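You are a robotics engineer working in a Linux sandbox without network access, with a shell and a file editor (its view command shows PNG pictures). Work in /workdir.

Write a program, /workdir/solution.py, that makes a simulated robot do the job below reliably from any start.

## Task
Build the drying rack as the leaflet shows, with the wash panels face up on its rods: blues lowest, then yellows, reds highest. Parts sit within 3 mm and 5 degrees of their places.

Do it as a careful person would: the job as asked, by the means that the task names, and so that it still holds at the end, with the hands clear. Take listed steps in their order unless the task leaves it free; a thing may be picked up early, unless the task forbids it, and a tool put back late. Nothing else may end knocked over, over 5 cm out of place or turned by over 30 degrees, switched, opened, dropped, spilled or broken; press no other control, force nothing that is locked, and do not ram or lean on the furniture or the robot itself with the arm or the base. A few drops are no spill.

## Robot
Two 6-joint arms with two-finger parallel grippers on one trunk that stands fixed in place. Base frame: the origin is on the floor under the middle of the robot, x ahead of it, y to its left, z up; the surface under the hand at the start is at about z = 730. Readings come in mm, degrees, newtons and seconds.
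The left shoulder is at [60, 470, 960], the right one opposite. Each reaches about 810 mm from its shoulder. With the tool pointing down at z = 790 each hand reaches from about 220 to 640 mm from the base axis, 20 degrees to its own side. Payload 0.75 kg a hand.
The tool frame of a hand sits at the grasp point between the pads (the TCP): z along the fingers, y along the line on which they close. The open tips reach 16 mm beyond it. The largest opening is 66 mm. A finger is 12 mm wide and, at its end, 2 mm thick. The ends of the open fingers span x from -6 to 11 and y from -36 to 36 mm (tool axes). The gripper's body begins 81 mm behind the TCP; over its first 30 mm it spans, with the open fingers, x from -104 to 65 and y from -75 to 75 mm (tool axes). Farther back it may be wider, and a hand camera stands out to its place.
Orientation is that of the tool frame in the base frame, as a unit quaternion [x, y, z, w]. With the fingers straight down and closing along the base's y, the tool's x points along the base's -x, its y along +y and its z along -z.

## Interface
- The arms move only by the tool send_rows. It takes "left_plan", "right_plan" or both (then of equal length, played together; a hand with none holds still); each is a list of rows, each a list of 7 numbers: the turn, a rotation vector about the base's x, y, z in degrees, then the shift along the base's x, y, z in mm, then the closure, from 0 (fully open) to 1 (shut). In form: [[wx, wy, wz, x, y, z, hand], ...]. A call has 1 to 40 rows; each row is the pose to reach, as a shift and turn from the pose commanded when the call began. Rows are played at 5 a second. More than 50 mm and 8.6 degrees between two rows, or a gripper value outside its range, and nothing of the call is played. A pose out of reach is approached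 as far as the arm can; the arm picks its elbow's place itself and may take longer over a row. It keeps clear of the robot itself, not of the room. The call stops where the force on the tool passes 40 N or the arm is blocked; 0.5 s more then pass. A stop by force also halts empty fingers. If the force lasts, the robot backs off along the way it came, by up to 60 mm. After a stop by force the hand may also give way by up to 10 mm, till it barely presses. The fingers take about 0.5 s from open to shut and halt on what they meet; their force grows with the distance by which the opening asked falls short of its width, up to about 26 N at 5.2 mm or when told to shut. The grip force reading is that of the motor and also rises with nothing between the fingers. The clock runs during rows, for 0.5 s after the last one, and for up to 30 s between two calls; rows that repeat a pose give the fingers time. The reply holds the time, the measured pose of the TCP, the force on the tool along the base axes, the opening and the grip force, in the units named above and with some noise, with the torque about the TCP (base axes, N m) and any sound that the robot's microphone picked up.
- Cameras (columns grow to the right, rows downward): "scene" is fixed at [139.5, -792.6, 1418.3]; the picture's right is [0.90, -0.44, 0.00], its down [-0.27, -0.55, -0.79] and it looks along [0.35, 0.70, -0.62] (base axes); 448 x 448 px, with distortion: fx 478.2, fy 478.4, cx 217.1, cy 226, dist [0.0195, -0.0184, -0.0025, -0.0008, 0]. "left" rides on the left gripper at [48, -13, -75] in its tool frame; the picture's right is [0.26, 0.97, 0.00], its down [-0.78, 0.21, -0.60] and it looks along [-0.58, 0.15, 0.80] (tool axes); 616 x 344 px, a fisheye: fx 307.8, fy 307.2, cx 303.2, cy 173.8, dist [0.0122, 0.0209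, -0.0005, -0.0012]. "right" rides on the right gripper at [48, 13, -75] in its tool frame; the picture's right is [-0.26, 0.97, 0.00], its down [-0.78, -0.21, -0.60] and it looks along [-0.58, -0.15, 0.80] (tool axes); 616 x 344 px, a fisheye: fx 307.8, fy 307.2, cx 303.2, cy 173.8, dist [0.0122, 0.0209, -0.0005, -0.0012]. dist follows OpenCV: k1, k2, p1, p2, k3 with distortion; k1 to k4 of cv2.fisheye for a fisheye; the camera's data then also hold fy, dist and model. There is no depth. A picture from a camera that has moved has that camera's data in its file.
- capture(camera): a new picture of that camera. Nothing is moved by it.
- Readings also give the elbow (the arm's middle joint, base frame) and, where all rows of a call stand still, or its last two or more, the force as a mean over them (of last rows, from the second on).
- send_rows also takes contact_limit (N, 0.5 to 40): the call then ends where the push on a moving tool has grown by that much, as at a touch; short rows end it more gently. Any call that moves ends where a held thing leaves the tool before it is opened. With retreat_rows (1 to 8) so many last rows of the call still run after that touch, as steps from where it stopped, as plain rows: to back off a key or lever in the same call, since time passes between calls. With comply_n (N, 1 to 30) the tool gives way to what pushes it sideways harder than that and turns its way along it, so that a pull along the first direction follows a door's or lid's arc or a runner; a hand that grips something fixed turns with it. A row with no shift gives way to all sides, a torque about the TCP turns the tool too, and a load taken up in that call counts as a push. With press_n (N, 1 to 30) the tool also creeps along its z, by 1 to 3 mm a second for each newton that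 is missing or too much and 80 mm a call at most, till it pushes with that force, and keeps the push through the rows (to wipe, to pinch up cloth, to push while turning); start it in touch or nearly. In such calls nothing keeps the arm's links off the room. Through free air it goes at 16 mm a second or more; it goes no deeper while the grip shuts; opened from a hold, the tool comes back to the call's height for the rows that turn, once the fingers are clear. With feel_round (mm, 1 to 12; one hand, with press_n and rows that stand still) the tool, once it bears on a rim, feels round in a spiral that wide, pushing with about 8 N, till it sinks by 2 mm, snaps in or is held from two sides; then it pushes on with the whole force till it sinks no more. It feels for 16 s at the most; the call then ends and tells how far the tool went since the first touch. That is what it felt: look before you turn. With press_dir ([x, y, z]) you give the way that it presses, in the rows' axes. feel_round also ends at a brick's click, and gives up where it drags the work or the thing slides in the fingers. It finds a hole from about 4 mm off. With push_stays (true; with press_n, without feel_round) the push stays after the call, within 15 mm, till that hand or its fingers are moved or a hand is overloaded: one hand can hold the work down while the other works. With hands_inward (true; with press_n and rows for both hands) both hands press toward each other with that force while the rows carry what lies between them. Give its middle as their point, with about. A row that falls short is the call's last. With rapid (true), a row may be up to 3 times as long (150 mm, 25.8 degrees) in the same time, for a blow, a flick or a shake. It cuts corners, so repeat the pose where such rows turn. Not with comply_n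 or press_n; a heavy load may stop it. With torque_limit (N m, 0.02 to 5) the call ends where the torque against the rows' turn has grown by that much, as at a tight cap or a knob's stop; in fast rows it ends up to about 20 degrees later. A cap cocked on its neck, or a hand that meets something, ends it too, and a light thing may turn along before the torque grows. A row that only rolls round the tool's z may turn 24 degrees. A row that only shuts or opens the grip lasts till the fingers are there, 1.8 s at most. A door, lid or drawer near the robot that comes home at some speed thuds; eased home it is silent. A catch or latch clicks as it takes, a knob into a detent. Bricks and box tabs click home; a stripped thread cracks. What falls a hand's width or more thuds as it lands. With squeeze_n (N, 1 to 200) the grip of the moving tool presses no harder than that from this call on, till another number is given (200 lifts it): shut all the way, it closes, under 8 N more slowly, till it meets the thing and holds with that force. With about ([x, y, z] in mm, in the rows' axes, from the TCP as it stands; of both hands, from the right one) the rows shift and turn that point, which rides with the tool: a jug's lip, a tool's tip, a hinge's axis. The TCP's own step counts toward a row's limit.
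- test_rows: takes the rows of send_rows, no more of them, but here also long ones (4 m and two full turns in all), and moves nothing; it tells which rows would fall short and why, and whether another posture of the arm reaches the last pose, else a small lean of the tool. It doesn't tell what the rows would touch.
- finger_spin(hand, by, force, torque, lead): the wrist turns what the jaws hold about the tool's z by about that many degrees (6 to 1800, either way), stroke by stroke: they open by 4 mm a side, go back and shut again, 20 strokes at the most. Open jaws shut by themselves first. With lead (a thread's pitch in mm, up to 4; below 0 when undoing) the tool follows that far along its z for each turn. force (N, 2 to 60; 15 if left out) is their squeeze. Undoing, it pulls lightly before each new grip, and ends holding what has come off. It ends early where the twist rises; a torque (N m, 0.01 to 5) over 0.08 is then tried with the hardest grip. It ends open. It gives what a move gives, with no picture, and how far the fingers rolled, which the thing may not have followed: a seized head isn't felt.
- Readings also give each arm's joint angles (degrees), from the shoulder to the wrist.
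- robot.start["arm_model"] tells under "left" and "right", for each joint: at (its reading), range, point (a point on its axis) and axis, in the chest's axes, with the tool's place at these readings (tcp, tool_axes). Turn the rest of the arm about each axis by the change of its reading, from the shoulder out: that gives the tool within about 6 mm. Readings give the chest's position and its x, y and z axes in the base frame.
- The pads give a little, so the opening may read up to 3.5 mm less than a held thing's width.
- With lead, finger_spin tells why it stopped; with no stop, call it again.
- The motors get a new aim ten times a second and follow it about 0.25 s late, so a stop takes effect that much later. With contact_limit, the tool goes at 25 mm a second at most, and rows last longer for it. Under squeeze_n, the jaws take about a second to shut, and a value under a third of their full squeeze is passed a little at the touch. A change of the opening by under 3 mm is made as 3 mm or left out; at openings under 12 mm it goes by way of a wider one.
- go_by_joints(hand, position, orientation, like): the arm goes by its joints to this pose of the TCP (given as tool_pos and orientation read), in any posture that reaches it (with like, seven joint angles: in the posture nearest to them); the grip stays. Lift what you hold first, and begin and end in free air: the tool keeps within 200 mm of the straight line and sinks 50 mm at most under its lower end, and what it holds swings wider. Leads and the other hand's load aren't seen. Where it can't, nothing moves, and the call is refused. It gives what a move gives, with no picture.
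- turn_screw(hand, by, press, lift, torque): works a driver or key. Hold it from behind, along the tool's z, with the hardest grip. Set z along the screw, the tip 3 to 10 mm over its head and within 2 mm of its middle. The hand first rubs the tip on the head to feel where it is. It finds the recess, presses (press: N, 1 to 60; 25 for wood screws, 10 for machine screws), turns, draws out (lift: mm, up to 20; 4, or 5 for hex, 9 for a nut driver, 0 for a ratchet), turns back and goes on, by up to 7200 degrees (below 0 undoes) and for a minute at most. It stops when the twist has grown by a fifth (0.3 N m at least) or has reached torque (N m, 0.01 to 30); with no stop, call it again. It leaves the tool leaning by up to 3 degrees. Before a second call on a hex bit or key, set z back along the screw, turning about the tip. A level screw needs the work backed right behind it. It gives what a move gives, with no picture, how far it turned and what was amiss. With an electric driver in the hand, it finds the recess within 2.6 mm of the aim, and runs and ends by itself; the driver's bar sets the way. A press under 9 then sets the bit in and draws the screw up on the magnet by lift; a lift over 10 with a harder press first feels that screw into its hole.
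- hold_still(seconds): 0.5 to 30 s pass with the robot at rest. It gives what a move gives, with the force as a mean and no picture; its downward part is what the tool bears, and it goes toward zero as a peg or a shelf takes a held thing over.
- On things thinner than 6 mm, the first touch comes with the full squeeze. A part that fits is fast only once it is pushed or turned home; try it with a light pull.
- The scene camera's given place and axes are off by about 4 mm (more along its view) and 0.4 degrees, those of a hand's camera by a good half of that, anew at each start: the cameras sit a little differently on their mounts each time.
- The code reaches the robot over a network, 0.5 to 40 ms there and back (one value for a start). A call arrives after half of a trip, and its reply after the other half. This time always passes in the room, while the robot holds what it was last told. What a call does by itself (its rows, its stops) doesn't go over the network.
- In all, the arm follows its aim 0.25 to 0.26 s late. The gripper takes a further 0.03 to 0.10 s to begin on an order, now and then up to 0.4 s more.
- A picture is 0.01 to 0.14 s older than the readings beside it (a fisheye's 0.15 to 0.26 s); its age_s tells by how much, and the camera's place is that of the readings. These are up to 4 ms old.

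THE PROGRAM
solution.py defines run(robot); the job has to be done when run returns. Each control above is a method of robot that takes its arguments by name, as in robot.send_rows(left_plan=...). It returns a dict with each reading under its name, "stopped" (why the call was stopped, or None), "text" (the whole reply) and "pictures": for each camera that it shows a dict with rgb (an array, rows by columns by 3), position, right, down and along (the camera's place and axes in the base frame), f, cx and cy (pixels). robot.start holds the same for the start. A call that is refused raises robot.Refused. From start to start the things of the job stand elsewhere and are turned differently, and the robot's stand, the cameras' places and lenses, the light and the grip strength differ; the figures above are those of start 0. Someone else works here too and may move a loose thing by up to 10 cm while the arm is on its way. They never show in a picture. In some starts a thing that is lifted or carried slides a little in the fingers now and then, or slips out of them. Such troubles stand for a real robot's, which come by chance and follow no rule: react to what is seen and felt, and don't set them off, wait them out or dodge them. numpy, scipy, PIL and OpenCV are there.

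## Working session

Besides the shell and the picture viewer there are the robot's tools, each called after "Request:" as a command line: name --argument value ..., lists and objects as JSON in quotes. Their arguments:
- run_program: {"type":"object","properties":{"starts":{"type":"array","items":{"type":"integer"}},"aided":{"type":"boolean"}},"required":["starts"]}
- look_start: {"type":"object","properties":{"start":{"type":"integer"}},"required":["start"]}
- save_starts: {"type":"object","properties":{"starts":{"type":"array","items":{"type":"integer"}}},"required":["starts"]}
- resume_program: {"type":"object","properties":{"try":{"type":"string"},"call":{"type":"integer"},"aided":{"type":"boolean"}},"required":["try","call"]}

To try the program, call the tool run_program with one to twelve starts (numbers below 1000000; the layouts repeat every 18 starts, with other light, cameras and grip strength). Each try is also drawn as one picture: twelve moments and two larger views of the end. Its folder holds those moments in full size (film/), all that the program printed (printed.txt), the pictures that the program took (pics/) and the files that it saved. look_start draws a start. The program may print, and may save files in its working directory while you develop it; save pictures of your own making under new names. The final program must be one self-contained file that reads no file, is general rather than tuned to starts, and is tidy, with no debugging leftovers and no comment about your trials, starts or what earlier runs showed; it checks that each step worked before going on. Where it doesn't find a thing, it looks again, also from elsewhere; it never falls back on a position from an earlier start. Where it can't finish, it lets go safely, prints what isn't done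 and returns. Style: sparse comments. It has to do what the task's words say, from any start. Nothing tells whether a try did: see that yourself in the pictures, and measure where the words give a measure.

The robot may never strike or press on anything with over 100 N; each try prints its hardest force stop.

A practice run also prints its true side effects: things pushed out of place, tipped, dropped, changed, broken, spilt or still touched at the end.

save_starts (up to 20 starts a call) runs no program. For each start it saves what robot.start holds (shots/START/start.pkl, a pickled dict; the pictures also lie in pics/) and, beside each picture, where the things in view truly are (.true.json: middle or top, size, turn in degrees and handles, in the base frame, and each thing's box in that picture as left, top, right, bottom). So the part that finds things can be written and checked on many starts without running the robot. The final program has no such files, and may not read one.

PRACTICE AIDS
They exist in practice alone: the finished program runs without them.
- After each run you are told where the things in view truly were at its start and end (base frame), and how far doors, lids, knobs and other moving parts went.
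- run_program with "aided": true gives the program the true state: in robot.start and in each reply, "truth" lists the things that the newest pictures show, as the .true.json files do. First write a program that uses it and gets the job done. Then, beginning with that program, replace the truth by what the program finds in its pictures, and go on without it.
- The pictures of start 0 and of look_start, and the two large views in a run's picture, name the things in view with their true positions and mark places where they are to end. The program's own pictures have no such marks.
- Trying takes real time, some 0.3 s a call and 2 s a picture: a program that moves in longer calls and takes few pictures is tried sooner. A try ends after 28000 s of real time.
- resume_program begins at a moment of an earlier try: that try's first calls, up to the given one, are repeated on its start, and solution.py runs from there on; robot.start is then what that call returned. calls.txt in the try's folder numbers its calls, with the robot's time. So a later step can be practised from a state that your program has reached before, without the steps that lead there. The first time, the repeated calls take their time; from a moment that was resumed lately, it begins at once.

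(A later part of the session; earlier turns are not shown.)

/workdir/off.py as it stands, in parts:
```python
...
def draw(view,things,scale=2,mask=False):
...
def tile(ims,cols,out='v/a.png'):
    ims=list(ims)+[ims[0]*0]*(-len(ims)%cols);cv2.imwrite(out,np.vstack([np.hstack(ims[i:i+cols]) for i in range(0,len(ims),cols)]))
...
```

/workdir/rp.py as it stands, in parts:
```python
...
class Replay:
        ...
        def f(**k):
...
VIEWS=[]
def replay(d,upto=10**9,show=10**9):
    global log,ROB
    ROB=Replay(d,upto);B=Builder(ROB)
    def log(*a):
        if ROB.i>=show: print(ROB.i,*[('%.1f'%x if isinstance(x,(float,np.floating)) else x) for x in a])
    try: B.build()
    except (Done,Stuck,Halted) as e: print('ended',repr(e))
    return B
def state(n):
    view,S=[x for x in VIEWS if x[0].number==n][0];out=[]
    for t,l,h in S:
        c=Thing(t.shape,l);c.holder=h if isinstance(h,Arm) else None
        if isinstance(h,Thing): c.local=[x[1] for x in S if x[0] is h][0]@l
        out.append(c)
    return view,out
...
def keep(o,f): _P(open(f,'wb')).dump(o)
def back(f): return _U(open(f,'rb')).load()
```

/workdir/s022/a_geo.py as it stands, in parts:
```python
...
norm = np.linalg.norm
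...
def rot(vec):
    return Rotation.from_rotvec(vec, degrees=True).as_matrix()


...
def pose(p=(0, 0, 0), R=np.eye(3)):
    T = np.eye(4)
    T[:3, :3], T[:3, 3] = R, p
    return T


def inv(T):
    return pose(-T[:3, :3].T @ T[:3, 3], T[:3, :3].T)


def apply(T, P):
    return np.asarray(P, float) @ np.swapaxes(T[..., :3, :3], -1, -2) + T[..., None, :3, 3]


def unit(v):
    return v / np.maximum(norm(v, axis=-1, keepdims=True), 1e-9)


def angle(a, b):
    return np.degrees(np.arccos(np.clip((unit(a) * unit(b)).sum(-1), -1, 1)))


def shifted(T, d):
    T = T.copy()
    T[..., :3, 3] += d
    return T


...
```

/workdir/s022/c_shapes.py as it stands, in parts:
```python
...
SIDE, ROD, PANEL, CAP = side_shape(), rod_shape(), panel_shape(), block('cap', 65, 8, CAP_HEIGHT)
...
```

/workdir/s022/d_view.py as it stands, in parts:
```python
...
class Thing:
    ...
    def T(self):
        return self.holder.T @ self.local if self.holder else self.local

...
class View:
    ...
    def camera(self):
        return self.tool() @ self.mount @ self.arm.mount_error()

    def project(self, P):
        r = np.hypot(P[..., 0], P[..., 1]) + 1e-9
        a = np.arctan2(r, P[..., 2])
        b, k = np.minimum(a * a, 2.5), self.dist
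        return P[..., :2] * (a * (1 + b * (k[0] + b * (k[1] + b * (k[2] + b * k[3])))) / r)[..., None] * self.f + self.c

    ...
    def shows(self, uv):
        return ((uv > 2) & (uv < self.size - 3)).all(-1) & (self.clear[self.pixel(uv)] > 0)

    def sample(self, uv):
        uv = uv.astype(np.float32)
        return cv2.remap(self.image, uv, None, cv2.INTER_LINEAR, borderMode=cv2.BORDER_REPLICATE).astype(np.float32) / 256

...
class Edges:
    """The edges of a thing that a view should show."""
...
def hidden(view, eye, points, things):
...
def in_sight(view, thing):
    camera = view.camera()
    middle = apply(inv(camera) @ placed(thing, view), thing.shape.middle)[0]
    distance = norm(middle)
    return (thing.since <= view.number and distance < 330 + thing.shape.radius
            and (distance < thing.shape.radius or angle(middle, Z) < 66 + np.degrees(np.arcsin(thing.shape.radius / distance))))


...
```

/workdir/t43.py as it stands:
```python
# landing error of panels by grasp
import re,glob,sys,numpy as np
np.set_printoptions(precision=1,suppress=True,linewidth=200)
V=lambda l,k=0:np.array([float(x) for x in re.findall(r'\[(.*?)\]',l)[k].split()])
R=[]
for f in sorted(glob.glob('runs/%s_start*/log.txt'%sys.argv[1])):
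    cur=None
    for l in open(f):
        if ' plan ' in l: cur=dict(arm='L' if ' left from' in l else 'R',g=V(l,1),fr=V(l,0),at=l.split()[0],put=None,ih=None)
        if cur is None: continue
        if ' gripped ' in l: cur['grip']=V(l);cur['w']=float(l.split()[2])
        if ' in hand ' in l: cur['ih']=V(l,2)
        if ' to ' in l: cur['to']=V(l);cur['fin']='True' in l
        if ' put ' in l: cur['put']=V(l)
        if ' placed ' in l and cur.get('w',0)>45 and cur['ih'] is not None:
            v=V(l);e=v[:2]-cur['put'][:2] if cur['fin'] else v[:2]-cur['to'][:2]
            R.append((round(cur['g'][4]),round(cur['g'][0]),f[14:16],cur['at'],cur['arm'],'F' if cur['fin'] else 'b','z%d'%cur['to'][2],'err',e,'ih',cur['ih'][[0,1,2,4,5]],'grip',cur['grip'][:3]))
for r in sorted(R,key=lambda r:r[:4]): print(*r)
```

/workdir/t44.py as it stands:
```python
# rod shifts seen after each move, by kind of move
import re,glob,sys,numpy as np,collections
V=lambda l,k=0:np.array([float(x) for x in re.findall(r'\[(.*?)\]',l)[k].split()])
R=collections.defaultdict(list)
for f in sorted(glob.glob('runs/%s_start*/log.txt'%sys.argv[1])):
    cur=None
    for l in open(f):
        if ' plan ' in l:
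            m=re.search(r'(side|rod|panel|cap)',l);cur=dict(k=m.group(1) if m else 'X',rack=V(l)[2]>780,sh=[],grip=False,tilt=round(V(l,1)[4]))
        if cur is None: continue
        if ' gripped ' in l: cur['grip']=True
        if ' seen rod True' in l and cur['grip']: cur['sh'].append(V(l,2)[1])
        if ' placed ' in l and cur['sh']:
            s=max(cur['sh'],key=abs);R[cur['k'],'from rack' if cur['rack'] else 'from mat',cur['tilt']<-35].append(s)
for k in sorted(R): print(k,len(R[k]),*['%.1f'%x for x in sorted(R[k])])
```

```bash
cd /workdir && export OMP_NUM_THREADS=1 && python t44.py 022 && python t43.py 022 | awk '{print}' | cut -c1-110 | head -70
```

```text
('cap', 'from mat', False) 3 -0.8 -0.7 -0.3
('cap', 'from mat', True) 1 7.4
('panel', 'from mat', False) 18 -0.6 -0.4 -0.3 -0.2 -0.2 -0.0 0.2 0.3 0.3 0.3 0.4 0.4 0.4 0.6 0.6 0.7 0.8 1.1
('panel', 'from mat', True) 15 -2.5 -2.0 -1.6 -1.6 -1.1 -0.8 -0.6 -0.3 -0.2 0.3 0.4 0.5 0.6 0.8 0.9
('panel', 'from rack', False) 9 -0.7 -0.4 -0.2 -0.2 -0.2 0.3 0.8 1.0 2.4
('panel', 'from rack', True) 5 -1.6 -0.7 -0.3 1.0 1.1
('rod', 'from mat', False) 32 -1.7 -1.6 -1.5 -1.3 -1.3 -1.2 -0.9 -0.9 -0.8 -0.8 -0.8 -0.8 -0.7 -0.6 -0.4 -0.3 -0.3 -0.3 0.1 0.2 0.2 0.3 0.3 0.4 0.4 0.5 0.6 0.7 0.8 0.8 0.8 0.9
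('rod', 'from rack', False) 8 -1.9 -0.9 -0.5 -0.3 0.3 0.4 0.8 1.4
('side', 'from mat', False) 9 -1.2 -1.2 -0.8 -0.8 -0.7 -0.7 0.2 0.2 5.0
('side', 'from mat', True) 1 0.5
-42 -57 40 257 R b z752 err [0.3 0.4] ih [-0.1 -0.3  0.6 -0.  -0.5] grip [ 0.9 -0.4  0. ]
-42 -57 40 399 R b z752 err [-0.3  0. ] ih [-0.3  0.2  1.3 -0.5  0. ] grip [ 0.2 -0.3 -1. ]
-42 -57 44 862 R b z752 err [0.4 0.1] ih [-0.3  0.5  0.5 -0.   0.5] grip [-1.1  0.2 -0.3]
-42 -54 40 1112 R F z867 err [ 1.4 -0.4] ih [ 0.1 -0.4  0.6 -0.2 -0.7] grip [-1.5 -2.  -0.8]
-42 -54 40 174 R F z794 err [ 1.4 -0.3] ih [ 0.2  0.3  0.5 -0.1 -0.2] grip [-0.9 -1.7  0.3]
-42 -54 40 203 R F z794 err [ 0.9 -0.7] ih [-0.   0.2  0.1  0.1  0. ] grip [1.  0.2 0.4]
-42 -54 40 235 R b z742 err [ -35.2 -128.7] ih [-0.1  1.4  0.7  0.   0.9] grip [1.3 1.3 0.1]
-42 -54 40 320 R F z794 err [1.3 1. ] ih [ 0.3 -1.1  1.5 -0.2 -1.6] grip [-0.9 -2.3 -1.3]
-42 -54 40 347 R b z742 err [ -34.8 -125.2] ih [-0.2 -0.5  0.6 -0.6 -0.7] grip [ 1.3 -0.2  3.5]
-42 -54 40 377 R b z742 err [ -35.9 -126.3] ih [ 0.   1.2  1.1 -0.1  0.9] grip [0.8 1.5 1.5]
-42 -54 40 464 R F z794 err [ 1.8 -0.6] ih [ 0.1 -0.   1.  -0.1 -0.2] grip [-1.4 -1.8  0.1]
-42 -54 40 492 R F z794 err [ 2.3 -0.2] ih [-0.   0.   0.1  0.1 -0.5] grip [ 0.2 -0.4  0.4]
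-42 -54 40 610 R F z794 err [ 1.9 -0.4] ih [ 0.  -0.3  1.1  0.2 -0.8] grip [ 1.2 -1.1 -1. ]
-42 -54 40 803 R F z830 err [ 1.9 -0.4] ih [ 0.   0.3  0.9 -0.  -0.3] grip [-1.  -0.5 -0.1]
-42 -54 44 1129 R F z866 err [ 2.3 -1. ] ih [ 0.3 -1.8  0.5 -0.  -1.7] grip [ 0.1 -1.4 -0.7]
-42 -54 44 235 R F z794 err [ 0.5 -0.9] ih [-0.   0.1  0.8 -0.1 -0. ] grip [ 0.4 -1.3  0.4]
-42 -54 44 343 R b z752 err [ 0.  -0.5] ih [-0.1 -0.2  0.6 -0.4 -0.2] grip [-0.3 -1.5 -2.4]
-42 -54 44 449 R F z794 err [ 2.5 -1.6] ih [-0.  -1.3  1.2 -0.4 -1.3] grip [ 0.4 -3.3 -0.5]
-42 -54 44 674 R F z830 err [ 1.8 -2.1] ih [-0.1 -0.6  0.8 -0.3 -0.7] grip [ 0.3 -1.8 -1.7]
-42 -54 44 837 R b z742 err [ -27.9 -186.2] ih [-0.1  1.3  1.5 -0.   1.5] grip [-1.7  0.7  1.9]
-42 -54 44 934 R F z830 err [ 1.8 -1. ] ih [ 0.1 -1.1  0.5 -0.  -1.1] grip [-0.5 -1.4  0.4]
-42 -54 51 230 R F z794 err [ 3.9 -0.4] ih [ 0.5 -1.5  1.7 -0.3 -1.4] grip [-0.6 -3.2 -0.6]
-42 -54 51 255 R b z752 err [-0.3  0. ] ih [-0.2 -0.8  0.5 -0.  -0.7] grip [-0.7 -1.9 -1.4]
-42 -54 51 384 R F z794 err [ 3.6 -0.2] ih [ 0.1 -1.3  1.1 -0.4 -1.3] grip [-0.5 -2.7 -0.6]
-42 -54 51 411 R b z752 err [ 0.6 -0.1] ih [ 0.  -0.  -1.4  2.3 -0. ] grip [-1.  -1.2  0.2]
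-42 -18 40 1154 R F z867 err [ 1.2 -0.1] ih [-0.1  0.3  0.2  0.3 -0.3] grip [ 1.3 -0.5  0.2]
-42 -18 44 725 L b z830 err [ 1.7 -1. ] ih [ 0.3  0.1  1.5  0.3 -0.3] grip [ 0.1 -2.4  2.2]
-42 -18 44 803 L F z830 err [2. 0.] ih [ 0.5  0.4  0.6  0.3 -0. ] grip [-0.8 -0.9 -0.7]
-42 -18 49 169 R F z794 err [ 1.3 -0.2] ih [ 0.3 -0.1  0.9  0.1 -0.7] grip [-0.6 -2.6 -0.8]
-42 -18 49 353 R F z830 err [ 2.1 -0.9] ih [ 0.1  0.4  0.7 -0.4  0.6] grip [-0.2  1.2  1.2]
-42 -18 49 556 R F z866 err [ 1.7 -0.6] ih [ 0.7 -0.   0.9 -0.3 -0.4] grip [-1.7 -2.7 -0.3]
-32 -52 42 184 L F z794 err [ 1.1 -0.3] ih [-0.3 -0.2  0.3  0.2 -0.6] grip [-1.2 -0.8 -1. ]
-32 -52 51 181 R b z794 err [ 0.9 -1.7] ih [ 0.2  0.4  0.4 -0.   0.5] grip [-0.6 -0.5  0.6]
-32 -17 40 1131 R F z867 err [ 1.9 -0.2] ih [-0.4  0.3  1.2 -1.1 -0.3] grip [-2.2 -2.6 -0.8]
-32 -17 40 530 R F z794 err [ 1.4 -0.3] ih [ 0.   0.4  0.6 -0.1  0.1] grip [ 0.7 -0.3  0.9]
-32 -17 40 832 R F z830 err [ 0.6 -0.1] ih [ 0.4  0.3  0.5  0.1 -0. ] grip [-0.7 -0.3 -0. ]
-32 -17 42 210 R F z794 err [1.  0.4] ih [ 0.6  0.3  0.4  0.1 -0.3] grip [-1.3 -3.1 -1.2]
-32 -17 42 236 R b z752 err [1.3 2. ] ih [ 0.4  0.4  0.7 -0.2 -0.2] grip [-0.3 -0.9  0.8]
-32 -17 44 1158 L F z866 err [ 1.2 -0.6] ih [-0.5  0.2  0.5 -0.2  0.2] grip [-1.4 -0.5 -1.2]
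-32 -17 44 1179 R F z866 err [ 0.4 -0.6] ih [ 0.2  0.   0.4 -0.1  0.2] grip [-0.2 -1.6  0.8]
-32 -17 44 393 R b z752 err [0.1 0.3] ih [-1.   0.1 -0.1 -0.2  0. ] grip [ 1.  -0.4  0.2]
-32 -17 44 480 L F z794 err [ 0.8 -0.1] ih [-0.4  0.1 -0.5  0.5 -0.1] grip [ 0.8 -0.8 -0. ]
-32 -17 44 701 L F z830 err [ 2.2 -0.8] ih [0.1 0.4 0.4 0.1 0.3] grip [-0.5  0.1 -2.1]
-32 -17 44 747 L F z830 err [ 1.6 -0.5] ih [-0.   0.2  0.5  0.4 -0.2] grip [-0.3 -0.7  0.6]
-32 -17 44 774 L F z830 err [ 1.5 -0.1] ih [ 0.3  0.2  0.6 -0.   0.4] grip [-0.1  0.5 -1.5]
-32 -3 42 162 R b z794 err [1.  0.1] ih [ 0.4  0.2  1.3 -0.5  0.4] grip [-2.   1.5 -0.2]
-32 -3 51 204 L F z794 err [ 1.1 -0.5] ih [-0.1  0.5  0.6  0.3  0.2] grip [-0.2 -1.7  0.3]
-22 -15 44 261 R F z794 err [ 0.4 -0.6] ih [ 0.6 -0.1  0.9 -0.1 -0.2] grip [-0.6 -1.6 -0.2]
-22 -15 44 508 R F z794 err [ 1.  -0.6] ih [ 0.8 -0.3  1.1 -0.1 -0.5] grip [-0.5 -1.   0. ]
-22 -15 44 958 R F z830 err [-0.  -0.5] ih [ 0.9  0.1  0.6 -0.3 -0.1] grip [-0.8 -0.3 -1.2]
-22 -15 49 192 R F z794 err [ 0.7 -0.3] ih [ 0.2  0.1  0.5  0.3 -0.5] grip [-1.2 -2.4 -1.4]
-22 -15 49 380 L F z830 err [0.5 0.7] ih [-0.3  0.4  0.2  0.4  0.2] grip [-0.   0.4 -1.6]
-22 -15 49 579 R F z866 err [ 0.2 -0.6] ih [ 1.   0.1  0.1  0.2 -0.6] grip [ 0.4 -1.1 -0.6]
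-12 -13 40 1092 R b z752 err [-1.4 -0.2] ih [ 0.4  0.5  0.2 -0.1 -0.1] grip [ 0.9 -0.1  0.7]
-12 -13 45 206 R F z794 err [ 0.9 -0.5] ih [ 0.7  0.5  0.5 -0.  -0.6] grip [ 1.5 -1.5  0.1]
-12 -13 45 408 R F z830 err [0.4 0. ] ih [ 0.6  0.5 -0.4  2.8  0.1] grip [ 2.3 -1.  -0.2]
-12 -13 45 602 R F z866 err [ 0.9 -0.3] ih [ 0.5  0.5 -0.8  2.4  0.7] grip [ 1.4 -0.5  0.6]
-12 -13 49 406 R F z830 err [-0.2 -0.3] ih [ 1.1  0.1  0.4 -0.3 -0.1] grip [-0.1 -0.7 -0.8]
-12 1 45 433 R F z830 err [ 1.4 -0.5] ih [ 0.3  0.7  0.1 -0.5  0.1] grip [ 1.2 -0.1  1. ]
-12 1 45 460 R F z830 err [ 0.1 -0.5] ih [-0.1  0.6  0.3  0.1 -0.2] grip [0.1 1.  0.1]
0 -46 51 278 L b z742 err [ -31.8 -113.8] ih [ 0.1 -0.2  4.4 -4.2 -0.7] grip [-1.1 -0.9  1.8]
0 -46 51 299 L b z742 err [ 2.1 -0.4] ih [-0.4 -0.4  0.7 -0.1 -0.8] grip [-0.4 -1.1 -0.8]
0 -46 51 359 L F z794 err [1.  0.3] ih [-0.4  0.   1.9 -0.4 -0.3] grip [ 0.8 -0.1  0.2]
0 -46 51 433 L b z742 err [ -32.6 -114.2] ih [-0.8  0.4  1.6 -0.2 -0.1] grip [0.3 0.1 1.7]
0 -46 51 463 L b z742 err [ -32.7 -113.5] ih [-0.3 -0.9  1.5  0.4 -1.3] grip [ 0.  -1.2  0.6]
0 -46 51 492 L b z742 err [ -31.5 -113.9] ih [-0.4 -0.   1.7  0.1 -0.7] grip [-1.7 -0.1 -0.6]
0 -46 51 519 L b z742 err [ -31.5 -112.2] ih [-0.  -0.3  2.7 -3.1 -0.7] grip [-0.6 -0.1  0.3]
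0 -46 51 544 L b z742 err [ -30.3 -110.7] ih [-0.3 -1.   1.5 -2.3 -1.2] grip [ 1.5 -2.1  1.1]
0 -11 44 654 R b z752 err [-0.7 -0.4] ih [ 0.6 -0.1 -0.8  0.2 -0.1] grip [ 0.9 -1.2  0.2]
0 -11 45 625 R F z866 err [ 0.6 -0.6] ih [-0.3  0.6  0.6 -0.   0.2] grip [-0.3  1.2  0. ]
```

```bash
cd /workdir && export OMP_NUM_THREADS=1 && ls runs/022_start44 && grep -E "plan|seen rod" runs/022_start44/log.txt | awk '$1>380' | sed 's/  */ /g' | awk '/plan/{printf "\n%s %s %s %s %s:",$1,$4,$5,$6,$7; next}{gsub(/[][]/," "); printf " (%s %s/%s %s)",substr($4,1,1),$6,$8,$10}' | cut -c1-170 | head -50
```

```text
calls.txt
film
film.png
log.txt
pics
printed.txt
rec.pkl
solution.py

393 13.8 False right from:
415 near rod, 48 mm: (N 139./8. 0.4) (T 122.6/58. 0.5) (T 87.9/56. 0.7) (T 101.8/56. -1.9)
449 left ultramarine panel, 52: (T 101.8/18. -0.2) (T 83.6/32. -0.3)
480 left ultramarine panel, 52: (N 50./0. 0.) (N 94.5/11. -0.2) (T 112.1/55. 0.1) (T 104.8/59. -0.2)
508 right phthalo panel, 52: (N 50./0. 0.) (N 119.4/11. -0.2) (T 76.8/56. -0.) (T 83.6/59. 0.)
535 left side, 54 mm: (T 96.9/24. 0.2)
558 right side, 54 mm:
579 right side, 54 mm:
607 far rod, 84 mm: (T 133.9/12. -0.3) (T 85.9/48. 0.8)
633 near rod, 84 mm: (T 69.7/11. 0.3) (T 115.4/45. -0.8) (T 110.9/44. 0.1)
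654 left gamboge panel, 88:
674 left gamboge panel, 88: (T 102.5/21. 0.8) (T 110.6/31. -0.8)
701 left gamboge panel, 88: (T 95.9/31. -0.7) (T 116.8/32. 0.3)
725 left gamboge panel, 88:
747 left gamboge panel, 88: (N 50./0. 0.) (T 145.4/12. 2.4) (T 123.7/34. 0.7)
774 left gamboge panel, 88: (T 105.7/31. 0.3) (T 99.6/33. -0.3)
803 left gamboge panel, 88: (N 50./0. 0.) (T 122.4/12. 0.3) (T 91.1/54. 0.9) (T 123.8/103. 1.1)
837 24.4 False right from:
862 24.8 False right from:
887 far rod, 84 mm: (N 142.7/10. -0.7) (T 73./48. 0.2) (T 114.7/117. -0.3) (T 116.4/143. 0.1) (T 105.2/48. -0.2) (T 108.5/48. 0.8)
934 left gamboge panel, 88: (T 81.4/25. 0.9) (T 88.3/32. -0.3)
958 right lemon panel, 88: (N 50./0. 0.) (N 94.5/11. 0.4) (T 124.1/56. -0.1) (T 94.2/59. 0.6)
984 left side, 90 mm: (T 96.9/24. -0.8)
1022 right side, 90 mm:
1051 right side, 90 mm:
1077 far rod, 120 mm: (T 122.4/12. 0.2) (T 69.7/48. 0.9)
1104 near rod, 120 mm: (T 110.8/12. -0.3) (T 104.5/36. -1.2) (T 87.5/36. 0.3)
1129 left scarlet panel, 124: (T 103.6/27. -0.1) (T 96.9/29. 0.5)
1158 left scarlet panel, 124: (T 100.8/31. 0.1) (T 86.5/29. -0.4)
1179 right rose panel, 124: (N 50./0. 0.) (T 64.7/12. 0.7) (T 102.8/57. 0.6)
1204 left cap, 126 mm: (T 127.9/24. -0.8)
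1231 right cap, 126 mm:
```

```bash
cd /workdir && export OMP_NUM_THREADS=1 && cat > t49.py <<'E'
# rod y over time: program's belief vs brute-force scan of the rims in each view
exec(open('rp.py').read())
import os
d=sys.argv[1]
B=replay(d)
keep((B,VIEWS),'st/views_%s.pkl'%d)
E
time SRC=s022 python t49.py 022_start44 | tail -1
cat > t50.py <<'E'
exec(open('rp.py').read())
B,V=back('st/views_%s.pkl'%sys.argv[1]);VIEWS[:]=V
res=collections.defaultdict(list)
for view,S in V:
    _,th=state(view.number);base=th[1]
    for t,(o,l,h) in zip(th,S):
        if t.shape is ROD and isinstance(h,Thing) and in_sight(view,t):
            T0=t.T;sc=[];ys=np.arange(-6,6.1,.25)
            e=Edges(view,t,th)
            if (~e.lengthwise).sum()<8: continue
            for y in ys:
                t.local=shifted(T0,base.T[:3,1]*(y-l[1,3]));e=Edges(view,t,th);k=~e.lengthwise
                if not k.any(): sc.append(0);continue
                n=unit(e.normal[k]);g=norm(view.sample((e.uv[k]+n)[None])-view.sample((e.uv[k]-n)[None]),axis=2)[0]
                sc.append(np.sqrt(g).mean())
            t.local=T0;sc=np.array(sc)
            res[round(l[2,3]/36),l[0,3]>0].append('%d:%.1f/%.1f(%d)'%(view.number,l[1,3],ys[sc.argmax()],k.sum()))
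for k in sorted(res): print(k,*res[k][-26:])
E
SRC=s022 python t50.py 022_start44
```

```text
(1, np.False_) 197:0.9/0.5(24) 198:0.9/1.2(24) 199:0.9/0.2(24) 201:0.9/3.0(11) 203:0.9/2.2(24) 204:0.9/1.8(24) 205:0.9/0.2(24) 209:0.9/0.0(24) 213:0.9/-1.0(0) 214:0.9/1.2(24) 215:0.9/0.0(24) 222:0.9/0.0(24) 223:0.9/-2.0(11) 232:0.9/1.5(24) 233:0.9/0.8(12) 237:0.9/1.0(24) 238:0.9/0.2(24) 239:0.9/-1.0(24) 243:0.9/2.0(24) 247:0.9/0.5(13) 253:0.9/0.0(13) 258:0.9/1.5(24) 259:0.9/0.0(24) 260:0.9/0.5(24) 264:0.9/-0.8(24) 269:0.9/1.8(24)
(1, np.True_) 198:-1.4/-0.8(24) 199:-1.4/-1.5(24) 203:-1.4/0.2(24) 204:-1.4/-2.0(24) 205:-1.4/-1.2(24) 209:-1.4/-2.0(24) 214:-1.4/-0.8(24) 215:-1.4/-1.2(24) 216:-1.4/-1.2(8) 222:-1.4/-1.2(24) 223:-1.4/-2.0(12) 232:-1.4/-2.0(24) 237:-1.4/-2.2(24) 238:-1.4/-2.5(24) 239:-1.4/-0.2(16) 243:-1.4/-1.0(24) 247:-1.4/-2.0(24) 248:-1.4/-4.0(24) 253:-1.4/-2.5(24) 258:-1.4/0.2(24) 259:-1.4/-2.2(24) 260:-1.4/-1.0(24) 264:-1.4/6.0(24) 265:-1.4/-1.5(0) 266:-1.4/-1.2(0) 269:-1.4/-1.0(24)
(2, np.False_) 204:1.1/2.8(24) 205:1.1/1.2(24) 209:1.9/1.2(32) 213:1.7/1.2(11) 214:1.7/2.0(24) 215:1.7/2.0(24) 217:2.2/2.2(20) 218:2.2/2.8(7) 220:2.2/3.0(6) 222:2.2/1.5(24) 223:1.4/0.5(12) 232:1.4/2.5(24) 233:1.4/-5.5(8) 237:1.4/2.5(24) 238:1.4/1.2(24) 239:1.4/0.5(24) 243:1.4/3.0(24) 247:1.4/1.8(24) 249:1.4/-2.0(12) 253:1.4/1.2(24) 257:1.4/3.8(0) 258:1.4/2.5(24) 259:1.4/1.2(24) 260:1.4/1.5(24) 264:1.4/0.5(24) 269:1.4/3.0(24)
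(2, np.True_) 198:4.4/4.2(35) 199:4.4/4.0(34) 200:4.0/3.8(9) 201:4.0/4.2(12) 204:-0.1/-1.0(24) 205:-0.1/1.8(24) 209:-0.3/-2.5(30) 212:0.7/-0.8(5) 214:0.7/-0.8(34) 215:0.7/-2.0(24) 222:0.6/-1.0(24) 223:0.6/-0.2(12) 232:0.6/-0.5(24) 237:0.6/-0.8(24) 238:0.6/-1.2(24) 239:0.6/-2.8(16) 241:0.6/-1.2(15) 243:0.6/1.0(24) 247:0.6/-1.0(24) 248:0.6/6.0(12) 253:0.6/-1.8(24) 258:0.6/-1.8(24) 259:0.6/-1.2(24) 260:0.6/-1.0(24) 264:0.6/-2.2(24) 269:0.6/0.0(24)
(3, np.False_) 242:-0.2/-2.0(12) 243:-0.2/0.0(24) 247:-1.4/-1.8(30) 248:-1.0/-2.2(24) 249:-1.0/-1.5(12) 250:-1.0/-1.5(12) 251:-1.0/-1.2(11) 253:-1.0/-1.5(31) 257:-1.3/6.0(12) 258:-0.6/-1.8(24) 259:-0.6/-1.8(24) 264:-0.6/-1.5(24) 269:-1.4/0.2(24)
(3, np.True_) 237:-0.2/1.0(24) 238:-0.2/3.8(24) 241:0.7/4.0(24) 242:0.7/0.8(12) 243:0.7/-4.2(24) 247:1.1/1.2(30) 248:1.0/0.5(24) 250:1.0/1.0(18) 251:1.0/1.5(10) 252:1.0/1.2(1) 253:1.0/1.0(30) 254:1.1/2.0(0) 258:1.1/2.0(34) 259:1.1/1.2(24) 264:1.7/0.5(24) 269:1.7/-1.5(24)
real	3m44.922s
user	3m38.410s
sys	0m5.520s
```

```bash
cd /workdir && export OMP_NUM_THREADS=1 && cat > t51.py <<'E'
exec(open('rp.py').read())
B,V=back('st/views_%s.pkl'%sys.argv[1]);VIEWS[:]=V
ims=[]
for n in map(int,sys.argv[3:]):
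    view,th=state(n);S=[x for x in V if x[0].number==n][0][1]
    for t,(o,l,h) in zip(th,S):
        if t.shape is ROD and isinstance(h,Thing) and round(l[2,3]/36)==int(sys.argv[2]) and l[0,3]>0:
            cam=view.camera()
            for s in (-106,106):
                P=apply(t.T,X*s)[0];uv=view.project(apply(inv(cam),P))[0]
                if not view.shows(uv[None])[0]: continue
                im=draw(view,th,8)[::-1,::-1];raw=draw(view,[],8)[::-1,::-1]
                c=lambda I:cv2.getRectSubPix(np.ascontiguousarray(I),(240,240),tuple(float(x) for x in uv*8+4))
                a=np.vstack([c(raw),c(im)]);d=apply(inv(th[1].T),cam[:3,3])[0]-apply(inv(th[1].T),P)[0]
                cv2.putText(a,'%d %+d: %d %d %d'%(n,np.sign(apply(inv(th[1].T),P)[0,1]),*d),(3,14),0,.5,(0,255,255));ims.append(a)
tile(ims[:12],6)
E
SRC=s022 python t51.py 022_start44 3 237 238 241 242 243 247 251 258 264
```

```text
(no output)
```

View /workdir/v/a.png

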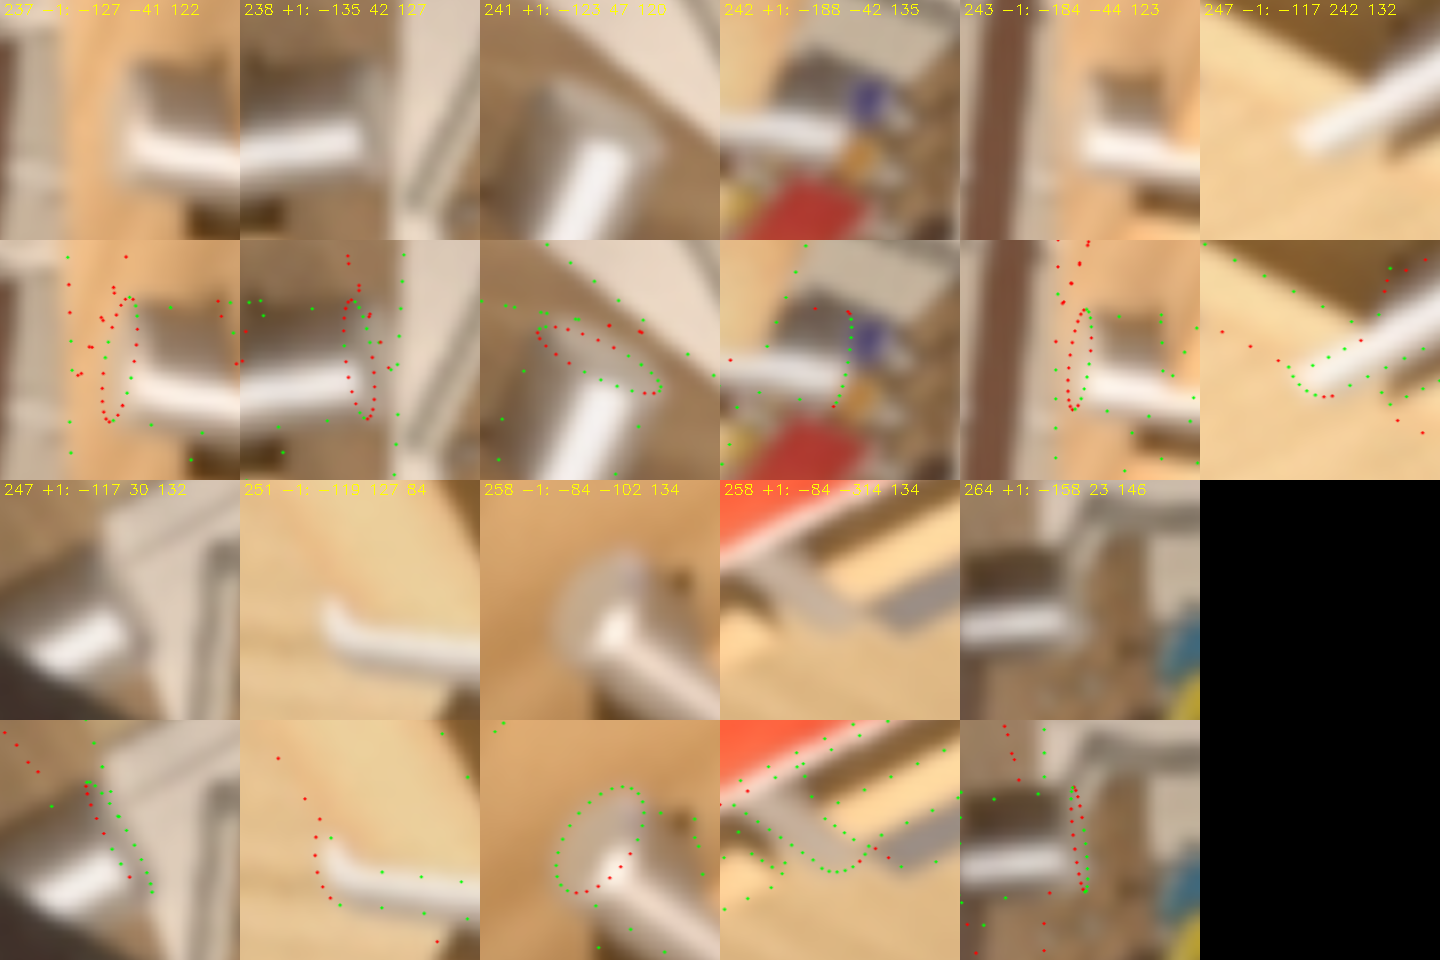

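```bash
cd /workdir && export OMP_NUM_THREADS=1 && cat > t52.py <<'E'
exec(open('rp.py').read())
B,V=back('st/views_%s.pkl'%sys.argv[1]);VIEWS[:]=V
def rod_end(view,T,sign,others):
    """T: slot pose; returns reach of the end and its sharpness"""
    camera=view.camera();eye=apply(inv(T),camera[:3,3])[0]
    s=np.arange(97,118,.25)
    spokes=rot(X*np.arange(-60,61,15)[:,None])@unit(eye*[0,1,1])
    P=apply(T,sign*s[:,None,None]*X+5*spokes)
    uv=view.project(apply(inv(camera),P))
    ok=view.shows(uv)&~hidden(view,camera[:3,3],P.reshape(-1,3),others).reshape(len(s),-1)
    rows=ok[(s>102)&(s<110)].all(0)
    if rows.sum()<7: return None
    ppm=norm(uv[-1,4]-uv[0,4])/(s[-1]-s[0])
    I=view.sample(uv)[:,rows];I=np.sqrt(I)
    g=np.r_[0,0,np.sqrt(((I[4:]-I[:-4])**2).sum(2).mean(1)),0,0]/ppm
    first=max(np.flatnonzero(~ok[s<106][:,rows].all(1)).max(initial=0)+4,10)
    sc=np.array([g[i]-1.0*g[first:max(first+1,i-int(10/ppm))].max() if i>first+2 else -9 for i in range(len(s))])
    pk=np.r_[False,(g[1:-1]>=g[:-2])&(g[1:-1]>g[2:]),False];sc[~pk]=-9
    i=sc.argmax()
    return s[i],sc[i],g[i],ppm,eye
res=collections.defaultdict(list);ALL=[]
for view,S in V:
    _,th=state(view.number);base=th[1]
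    for t,(o,l,h) in zip(th,S):
        if t.shape is ROD and isinstance(h,Thing) and in_sight(view,t):
            L=pose((np.sign(l[0,3])*28,0,17.5+30+36*(round(l[2,3]/36)-1)),rot(Z*90))
            for sg in (-1,1):
                r=rod_end(view,base.T@L,sg,[x for x in th if x is not t])
                if r and r[3]>1.0: res[round(l[2,3]/36),bool(l[0,3]>0),sg].append('%d:%.1f(%d)'%(view.number,sg*(r[0]-105),r[1]*10))
for k in sorted(res): print(k,*res[k][-17:])
E
SRC=s022 python t52.py 022_start44
```

```text
(1, False, -1) 136:-12.2(9) 140:-2.0(-2) 146:1.2(5) 151:0.8(8) 155:-5.0(15) 183:4.5(1) 185:-0.0(16) 196:-0.5(-5) 198:-0.0(13) 203:1.5(9) 204:-12.2(3) 214:0.2(8) 232:-12.2(10) 237:-12.2(-1) 243:-12.2(5) 258:0.5(7) 269:-10.8(13)
(1, False, 1) 184:1.2(4) 186:4.2(8) 190:12.2(8) 197:1.5(0) 199:1.2(8) 201:1.8(8) 205:1.0(2) 209:11.0(8) 215:1.0(2) 222:1.5(7) 233:1.8(6) 238:0.8(10) 247:1.0(4) 253:10.8(7) 259:0.8(7) 260:1.2(4) 264:0.8(6)
(1, True, -1) 161:-4.2(13) 172:-3.2(11) 177:-4.5(14) 183:-3.0(0) 185:-1.8(13) 196:-12.2(-3) 198:-1.5(10) 203:-2.8(4) 204:-12.2(1) 214:-1.8(6) 223:-3.2(10) 232:-12.2(8) 237:-12.2(-1) 243:-12.2(5) 248:-5.2(16) 258:-9.5(2) 269:-10.8(10)
(1, True, 1) 166:4.0(12) 171:0.0(14) 176:0.0(5) 184:-0.5(18) 190:-0.8(7) 197:-0.5(15) 199:-1.0(22) 205:-0.8(8) 209:9.8(5) 215:-0.8(8) 222:9.2(6) 238:-0.8(9) 247:-0.5(11) 253:10.2(8) 259:11.2(4) 260:-0.5(7) 264:-1.2(7)
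(2, False, -1) 177:-2.5(12) 178:-0.0(5) 183:-0.8(5) 185:0.5(7) 196:-0.8(4) 198:1.0(8) 200:1.0(2) 203:3.0(7) 204:1.5(4) 213:0.2(0) 214:1.0(8) 223:-0.5(11) 232:1.2(4) 237:1.0(0) 243:2.0(5) 258:1.5(14) 269:1.8(5)
(2, False, 1) 187:2.0(11) 188:0.5(4) 190:3.8(4) 191:2.5(7) 192:5.0(5) 197:3.2(6) 199:3.5(8) 201:2.5(7) 205:2.8(6) 209:2.2(6) 215:2.8(6) 222:3.2(5) 238:2.2(2) 247:2.2(7) 253:2.0(7) 259:2.0(3) 264:11.8(8)
(2, True, -1) 172:1.0(3) 177:0.8(0) 178:1.2(2) 183:3.5(5) 185:3.0(9) 196:2.8(2) 198:3.2(9) 200:3.0(0) 204:-2.5(3) 214:-1.8(6) 223:-1.0(2) 232:-2.8(-3) 237:-3.2(-2) 243:-1.0(2) 248:-2.5(0) 258:-1.0(7) 269:-2.5(1)
(2, True, 1) 171:3.5(8) 176:4.2(9) 184:5.0(7) 186:5.8(17) 197:4.8(6) 199:5.0(13) 201:5.5(22) 205:-0.2(7) 215:-0.5(8) 222:0.0(10) 238:-0.5(2) 241:0.2(1) 247:-4.5(2) 253:-0.8(2) 259:-0.8(6) 260:-0.5(4) 264:-0.8(5)
(3, False, -1) 243:-2.8(4) 248:-3.2(4) 257:-2.0(0) 258:-3.8(8) 269:-1.2(3)
(3, False, 1) 242:-0.8(2) 247:0.8(6) 249:-0.8(6) 250:-0.8(4) 251:-0.2(2) 253:0.8(4) 259:0.0(7) 264:-0.8(8)
(3, True, -1) 237:-10.2(15) 243:-6.0(17) 248:-0.5(-3) 258:1.0(5) 269:-3.2(17)
(3, True, 1) 238:1.8(7) 241:1.8(7) 242:2.0(6) 250:1.8(7) 259:3.2(2) 264:1.8(7)
```

```bash
cd /workdir && export OMP_NUM_THREADS=1 && cat > t52.py <<'E'
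exec(open('rp.py').read())
B,V=back('st/views_%s.pkl'%sys.argv[1]);VIEWS[:]=V
s=np.arange(98.5,118,.25)
def rod_end(view,T,sign,others):
    camera=view.camera();eye=apply(inv(T),camera[:3,3])[0]
    spokes=rot(X*np.arange(-70,71,10)[:,None])@unit(eye*[0,1,1])
    P=apply(T,sign*s[:,None,None]*X+4.8*spokes)
    uv=view.project(apply(inv(camera),P))
    ok=view.shows(uv)&~hidden(view,camera[:3,3],P.reshape(-1,3),others).reshape(len(s),-1)
    rows=ok[(s>100)&(s<110)].all(0)
    if rows.sum()<11: return None
    ppm=norm(uv[-1,7]-uv[0,7])/(s[-1]-s[0])
    I=view.sample(uv)[:,rows];I=I-I.mean(1,keepdims=True)
    p=I[(s>100)&(s<102)].mean(0);c=(I*p).sum((1,2))/(p*p).sum()
    g=np.r_[[0]*3,c[:-6]-c[6:],[0]*3]*(s>101)
    i=g.argmax()
    return s[i],g[i],np.sqrt((p*p).mean()),ppm,eye
res=collections.defaultdict(list);ALL=[]
for view,S in V:
    _,th=state(view.number);base=th[1]
    for t,(o,l,h) in zip(th,S):
        if t.shape is ROD and isinstance(h,Thing) and in_sight(view,t):
            L=pose((np.sign(l[0,3])*28,0,17.5+30+36*(round(l[2,3]/36)-1)),rot(Z*90))
            for sg in (-1,1):
                r=rod_end(view,base.T@L,sg,[x for x in th if x is not t])
                if r and r[3]>1.0: res[round(l[2,3]/36),bool(l[0,3]>0),sg].append('%d:%.1f(%d,%d)'%(view.number,sg*(r[0]-105),r[1]*10,r[2]))
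for k in sorted(res): print(k,*res[k][-13:])
E
SRC=s022 python t52.py 022_start44
```

```text
(1, False, -1) 155:-0.5(6,35) 183:-1.0(5,33) 185:-2.8(12,14) 196:-1.5(6,34) 198:-2.5(11,18) 203:-0.5(21,15) 204:-1.0(5,29) 214:-2.2(11,19) 232:-1.2(5,31) 237:-1.5(5,26) 243:-0.2(4,36) 258:-1.8(9,22) 269:-0.5(5,31)
(1, False, 1) 197:1.2(11,8) 199:2.8(5,14) 201:1.2(10,8) 205:1.2(9,7) 209:11.2(7,5) 215:11.0(11,5) 222:1.8(3,11) 238:0.8(9,9) 247:10.0(19,5) 253:0.8(22,2) 259:0.2(3,9) 260:6.5(7,11) 264:3.2(6,6)
(1, True, -1) 185:-4.5(26,7) 196:-3.0(4,41) 198:-4.2(17,11) 203:-2.5(12,24) 204:-3.0(5,34) 214:-4.0(11,13) 223:-1.2(5,32) 232:-2.2(4,32) 237:-3.0(5,34) 243:-1.5(5,36) 248:-2.2(4,27) 258:-3.2(5,21) 269:-1.8(5,33)
(1, True, 1) 190:1.2(4,16) 197:-0.8(6,8) 199:-0.5(14,4) 205:0.0(5,18) 209:0.5(6,8) 215:-0.2(5,21) 222:0.5(4,31) 238:1.2(4,21) 247:0.0(9,6) 253:8.0(9,4) 259:0.5(4,23) 260:-0.2(3,24) 264:0.0(4,28)
(2, False, -1) 196:-0.5(6,47) 198:-1.5(7,30) 200:1.2(7,41) 203:0.5(14,30) 204:-0.0(5,46) 213:0.8(6,38) 214:-1.2(8,37) 223:1.5(6,41) 232:0.5(5,39) 237:-0.5(6,36) 243:0.2(6,35) 258:-0.8(12,19) 269:0.8(4,35)
(2, False, 1) 190:2.5(5,48) 197:3.0(5,55) 199:3.0(4,56) 201:2.5(5,41) 205:2.5(5,57) 209:2.2(6,48) 215:2.5(4,55) 222:3.2(8,31) 238:2.5(8,26) 247:-0.8(5,5) 253:2.2(13,5) 259:3.8(14,4) 264:3.2(7,11)
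(2, True, -1) 185:0.2(7,27) 196:2.0(5,46) 198:0.8(6,28) 200:2.8(5,33) 204:-2.5(5,40) 214:-4.0(7,32) 223:-1.2(5,44) 232:-2.5(3,38) 237:-3.0(5,39) 243:-1.2(3,40) 248:-2.2(7,36) 258:-3.5(11,16) 269:-1.5(4,39)
(2, True, 1) 197:4.8(5,52) 199:4.8(5,55) 201:4.8(5,45) 205:-0.2(5,50) 215:-0.5(5,49) 222:0.2(5,38) 238:0.0(4,26) 241:0.0(5,37) 247:0.5(5,22) 253:-0.2(5,22) 259:-0.2(3,23) 260:-0.5(4,32) 264:0.0(3,33)
(3, False, -1) 243:-2.8(5,46) 248:-2.8(5,43) 257:-1.8(6,40) 258:-3.8(7,40) 269:-1.8(5,46)
(3, False, 1) 242:-0.8(6,43) 247:-0.5(5,52) 249:-0.8(7,38) 250:-0.8(8,24) 253:-0.5(6,53) 259:-0.2(5,55) 264:-0.2(6,34)
(3, True, -1) 237:-1.2(5,47) 243:-0.0(5,49) 248:-0.2(4,44) 258:-1.0(5,36) 269:0.2(5,42)
(3, True, 1) 238:1.8(5,53) 241:1.8(5,58) 242:1.5(4,42) 259:2.2(6,51) 264:2.0(5,44)
```

```bash
cd /workdir && export OMP_NUM_THREADS=1 && (SRC=s022 python t49.py 022_start49 | tail -1 & SRC=s022 python t49.py 022_start45 | tail -1; wait) && cat > t53.py <<'E'
exec(open('t52.py').read().split('res=coll')[0])
rows=[]
for view,S in V:
    _,th=state(view.number);base=th[1]
    for t,(o,l,h) in zip(th,S):
        if t.shape is ROD and isinstance(h,Thing) and in_sight(view,t):
            L=pose((np.sign(l[0,3])*28,0,17.5+30+36*(round(l[2,3]/36)-1)),rot(Z*90))
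            for sg in (-1,1):
                r=rod_end(view,base.T@L,sg,[x for x in th if x is not t])
                if r and r[3]>1.0:
                    e=r[4]-sg*106*X;rows.append(((round(l[2,3]/36),bool(l[0,3]>0)),sg,view.number,r[0]-106,r[1],r[2],90-angle(e,sg*X),r[3]))
for k in sorted({r[0] for r in rows}):
  for sg in (-1,1): print(k,sg,*['%d:%.1f(%d,%d°)'%(r[2],sg*r[3],r[5],r[6]) for r in rows if r[0]==k and r[1]==sg and r[5]>12][-9:])
E
SRC=s022 python t53.py 022_start49;SRC=s022 python t53.py 022_start45
```

```text
(1, False) -1 87:-1.2(12,30°) 99:-1.8(32,11°) 105:-2.8(21,19°) 120:-1.5(30,14°) 125:-1.5(30,10°) 130:-0.2(30,4°) 140:-3.0(17,26°) 147:-2.0(18,24°) 151:-0.8(28,6°)
(1, False) 1 47:-0.2(50,-11°) 54:-1.0(49,-8°) 60:-1.8(55,25°) 68:-1.2(41,1°)
(1, True) -1 89:-1.2(27,28°) 99:-1.0(35,9°) 105:-2.2(28,18°) 120:-1.2(29,13°) 125:-0.8(35,8°) 130:-0.0(24,4°) 140:-1.8(21,24°) 147:-0.8(31,20°) 151:-0.5(32,6°)
(1, True) 1 54:-0.5(43,-7°) 60:-0.8(51,23°) 65:-1.0(41,3°) 66:-1.0(32,34°) 67:8.0(16,43°) 100:0.5(12,19°) 106:0.5(16,19°) 141:0.0(22,9°) 142:3.8(31,22°)
(2, False) -1 84:-0.5(41,6°) 99:-1.5(44,14°) 104:-1.0(44,-9°) 105:-2.8(40,22°) 120:-2.0(35,17°) 125:-1.8(39,11°) 130:-0.0(30,5°) 140:-3.2(20,30°) 151:-1.2(34,7°)
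(2, False) 1 83:-1.5(50,-11°) 93:-1.8(37,-8°) 94:-2.0(57,28°) 95:-1.2(26,-29°) 98:-1.2(38,-8°) 100:-1.5(54,24°) 106:-1.2(54,25°)
(2, True) -1 84:0.2(38,5°) 92:-0.2(36,-12°) 99:0.2(44,11°) 105:-1.0(38,21°) 120:-0.2(36,15°) 125:-0.0(32,10°) 130:1.2(30,4°) 140:-1.5(16,28°) 151:0.8(34,6°)
(2, True) 1 78:0.0(43,-9°) 82:-0.5(55,9°) 83:-0.2(42,-9°) 94:-0.5(55,26°) 100:0.5(55,22°) 106:0.8(58,23°) 123:1.2(14,18°) 141:0.5(27,11°) 142:0.8(33,24°)
(3, False) -1 130:-1.8(37,6°) 139:-2.0(40,-9°) 140:-3.8(38,36°) 151:-1.8(43,9°)
(3, False) 1 129:-1.5(53,-11°) 135:-1.8(36,-7°) 141:-2.0(62,16°)
(3, True) -1 125:-2.2(46,11°) 130:-1.8(33,5°) 134:-1.5(39,-12°) 140:-3.2(32,32°) 151:-1.0(43,7°)
(3, True) 1 124:-1.2(40,-11°) 128:-1.8(60,10°) 129:-1.5(44,-9°) 141:-1.8(59,12°)
(1, False) -1 117:0.2(24,10°) 123:-1.0(18,26°) 138:1.2(25,3°) 142:1.8(28,4°) 148:0.8(38,4°) 153:-0.5(17,5°) 159:-1.0(19,22°) 166:-0.2(27,25°) 170:1.2(25,2°)
(1, False) 1 68:0.2(29,-33°) 71:0.0(54,24°) 76:0.2(23,16°) 80:0.2(36,30°) 83:2.8(12,9°) 86:0.5(57,4°) 132:0.2(44,1°) 147:-0.5(17,4°) 161:5.8(24,25°)
(1, True) -1 117:0.8(30,10°) 123:-1.2(22,27°) 138:2.2(43,2°) 142:1.8(30,4°) 148:1.0(38,4°) 153:1.0(36,4°) 159:2.0(28,22°) 166:0.8(37,21°) 170:1.8(39,2°)
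(1, True) 1 84:0.8(29,35°) 85:9.5(26,43°) 86:1.2(51,3°) 112:0.8(48,5°) 124:0.5(23,19°) 147:1.0(45,3°) 154:0.2(35,15°) 160:1.0(33,10°) 161:0.8(39,21°)
(2, False) -1 120:0.2(45,-37°) 122:-0.2(49,-14°) 123:-2.0(52,31°) 138:0.2(24,3°) 142:0.8(34,5°) 148:0.5(40,5°) 153:-0.5(31,6°) 159:-2.0(23,26°) 170:-0.2(26,3°)
(2, False) 1 101:0.2(56,-10°) 112:0.0(61,7°) 124:-0.2(58,24°) 129:0.0(16,17°)
(2, True) -1 118:1.2(40,-36°) 123:-1.8(41,31°) 138:1.0(49,3°) 142:1.2(31,5°) 148:1.0(45,4°) 153:0.5(40,5°) 159:-1.5(27,26°) 166:-0.5(36,23°) 170:0.5(41,2°)
(2, True) 1 101:1.0(42,-9°) 112:0.8(65,6°) 124:0.8(68,22°) 147:0.2(48,4°) 154:0.8(38,16°) 160:0.0(31,11°)
(3, False) -1 148:-0.2(53,6°) 153:-1.0(49,7°) 158:-0.5(49,-13°) 159:-2.5(48,31°) 170:-0.2(34,3°)
(3, False) 1 147:-0.5(61,5°) 154:-1.0(54,22°) 160:-0.8(67,16°)
(3, True) -1 142:1.5(53,6°) 148:1.2(49,5°) 153:0.5(49,6°) 159:-1.0(22,31°) 170:1.5(48,3°)
(3, True) 1 147:0.2(57,4°) 154:0.8(57,19°) 160:0.5(58,13°)
```

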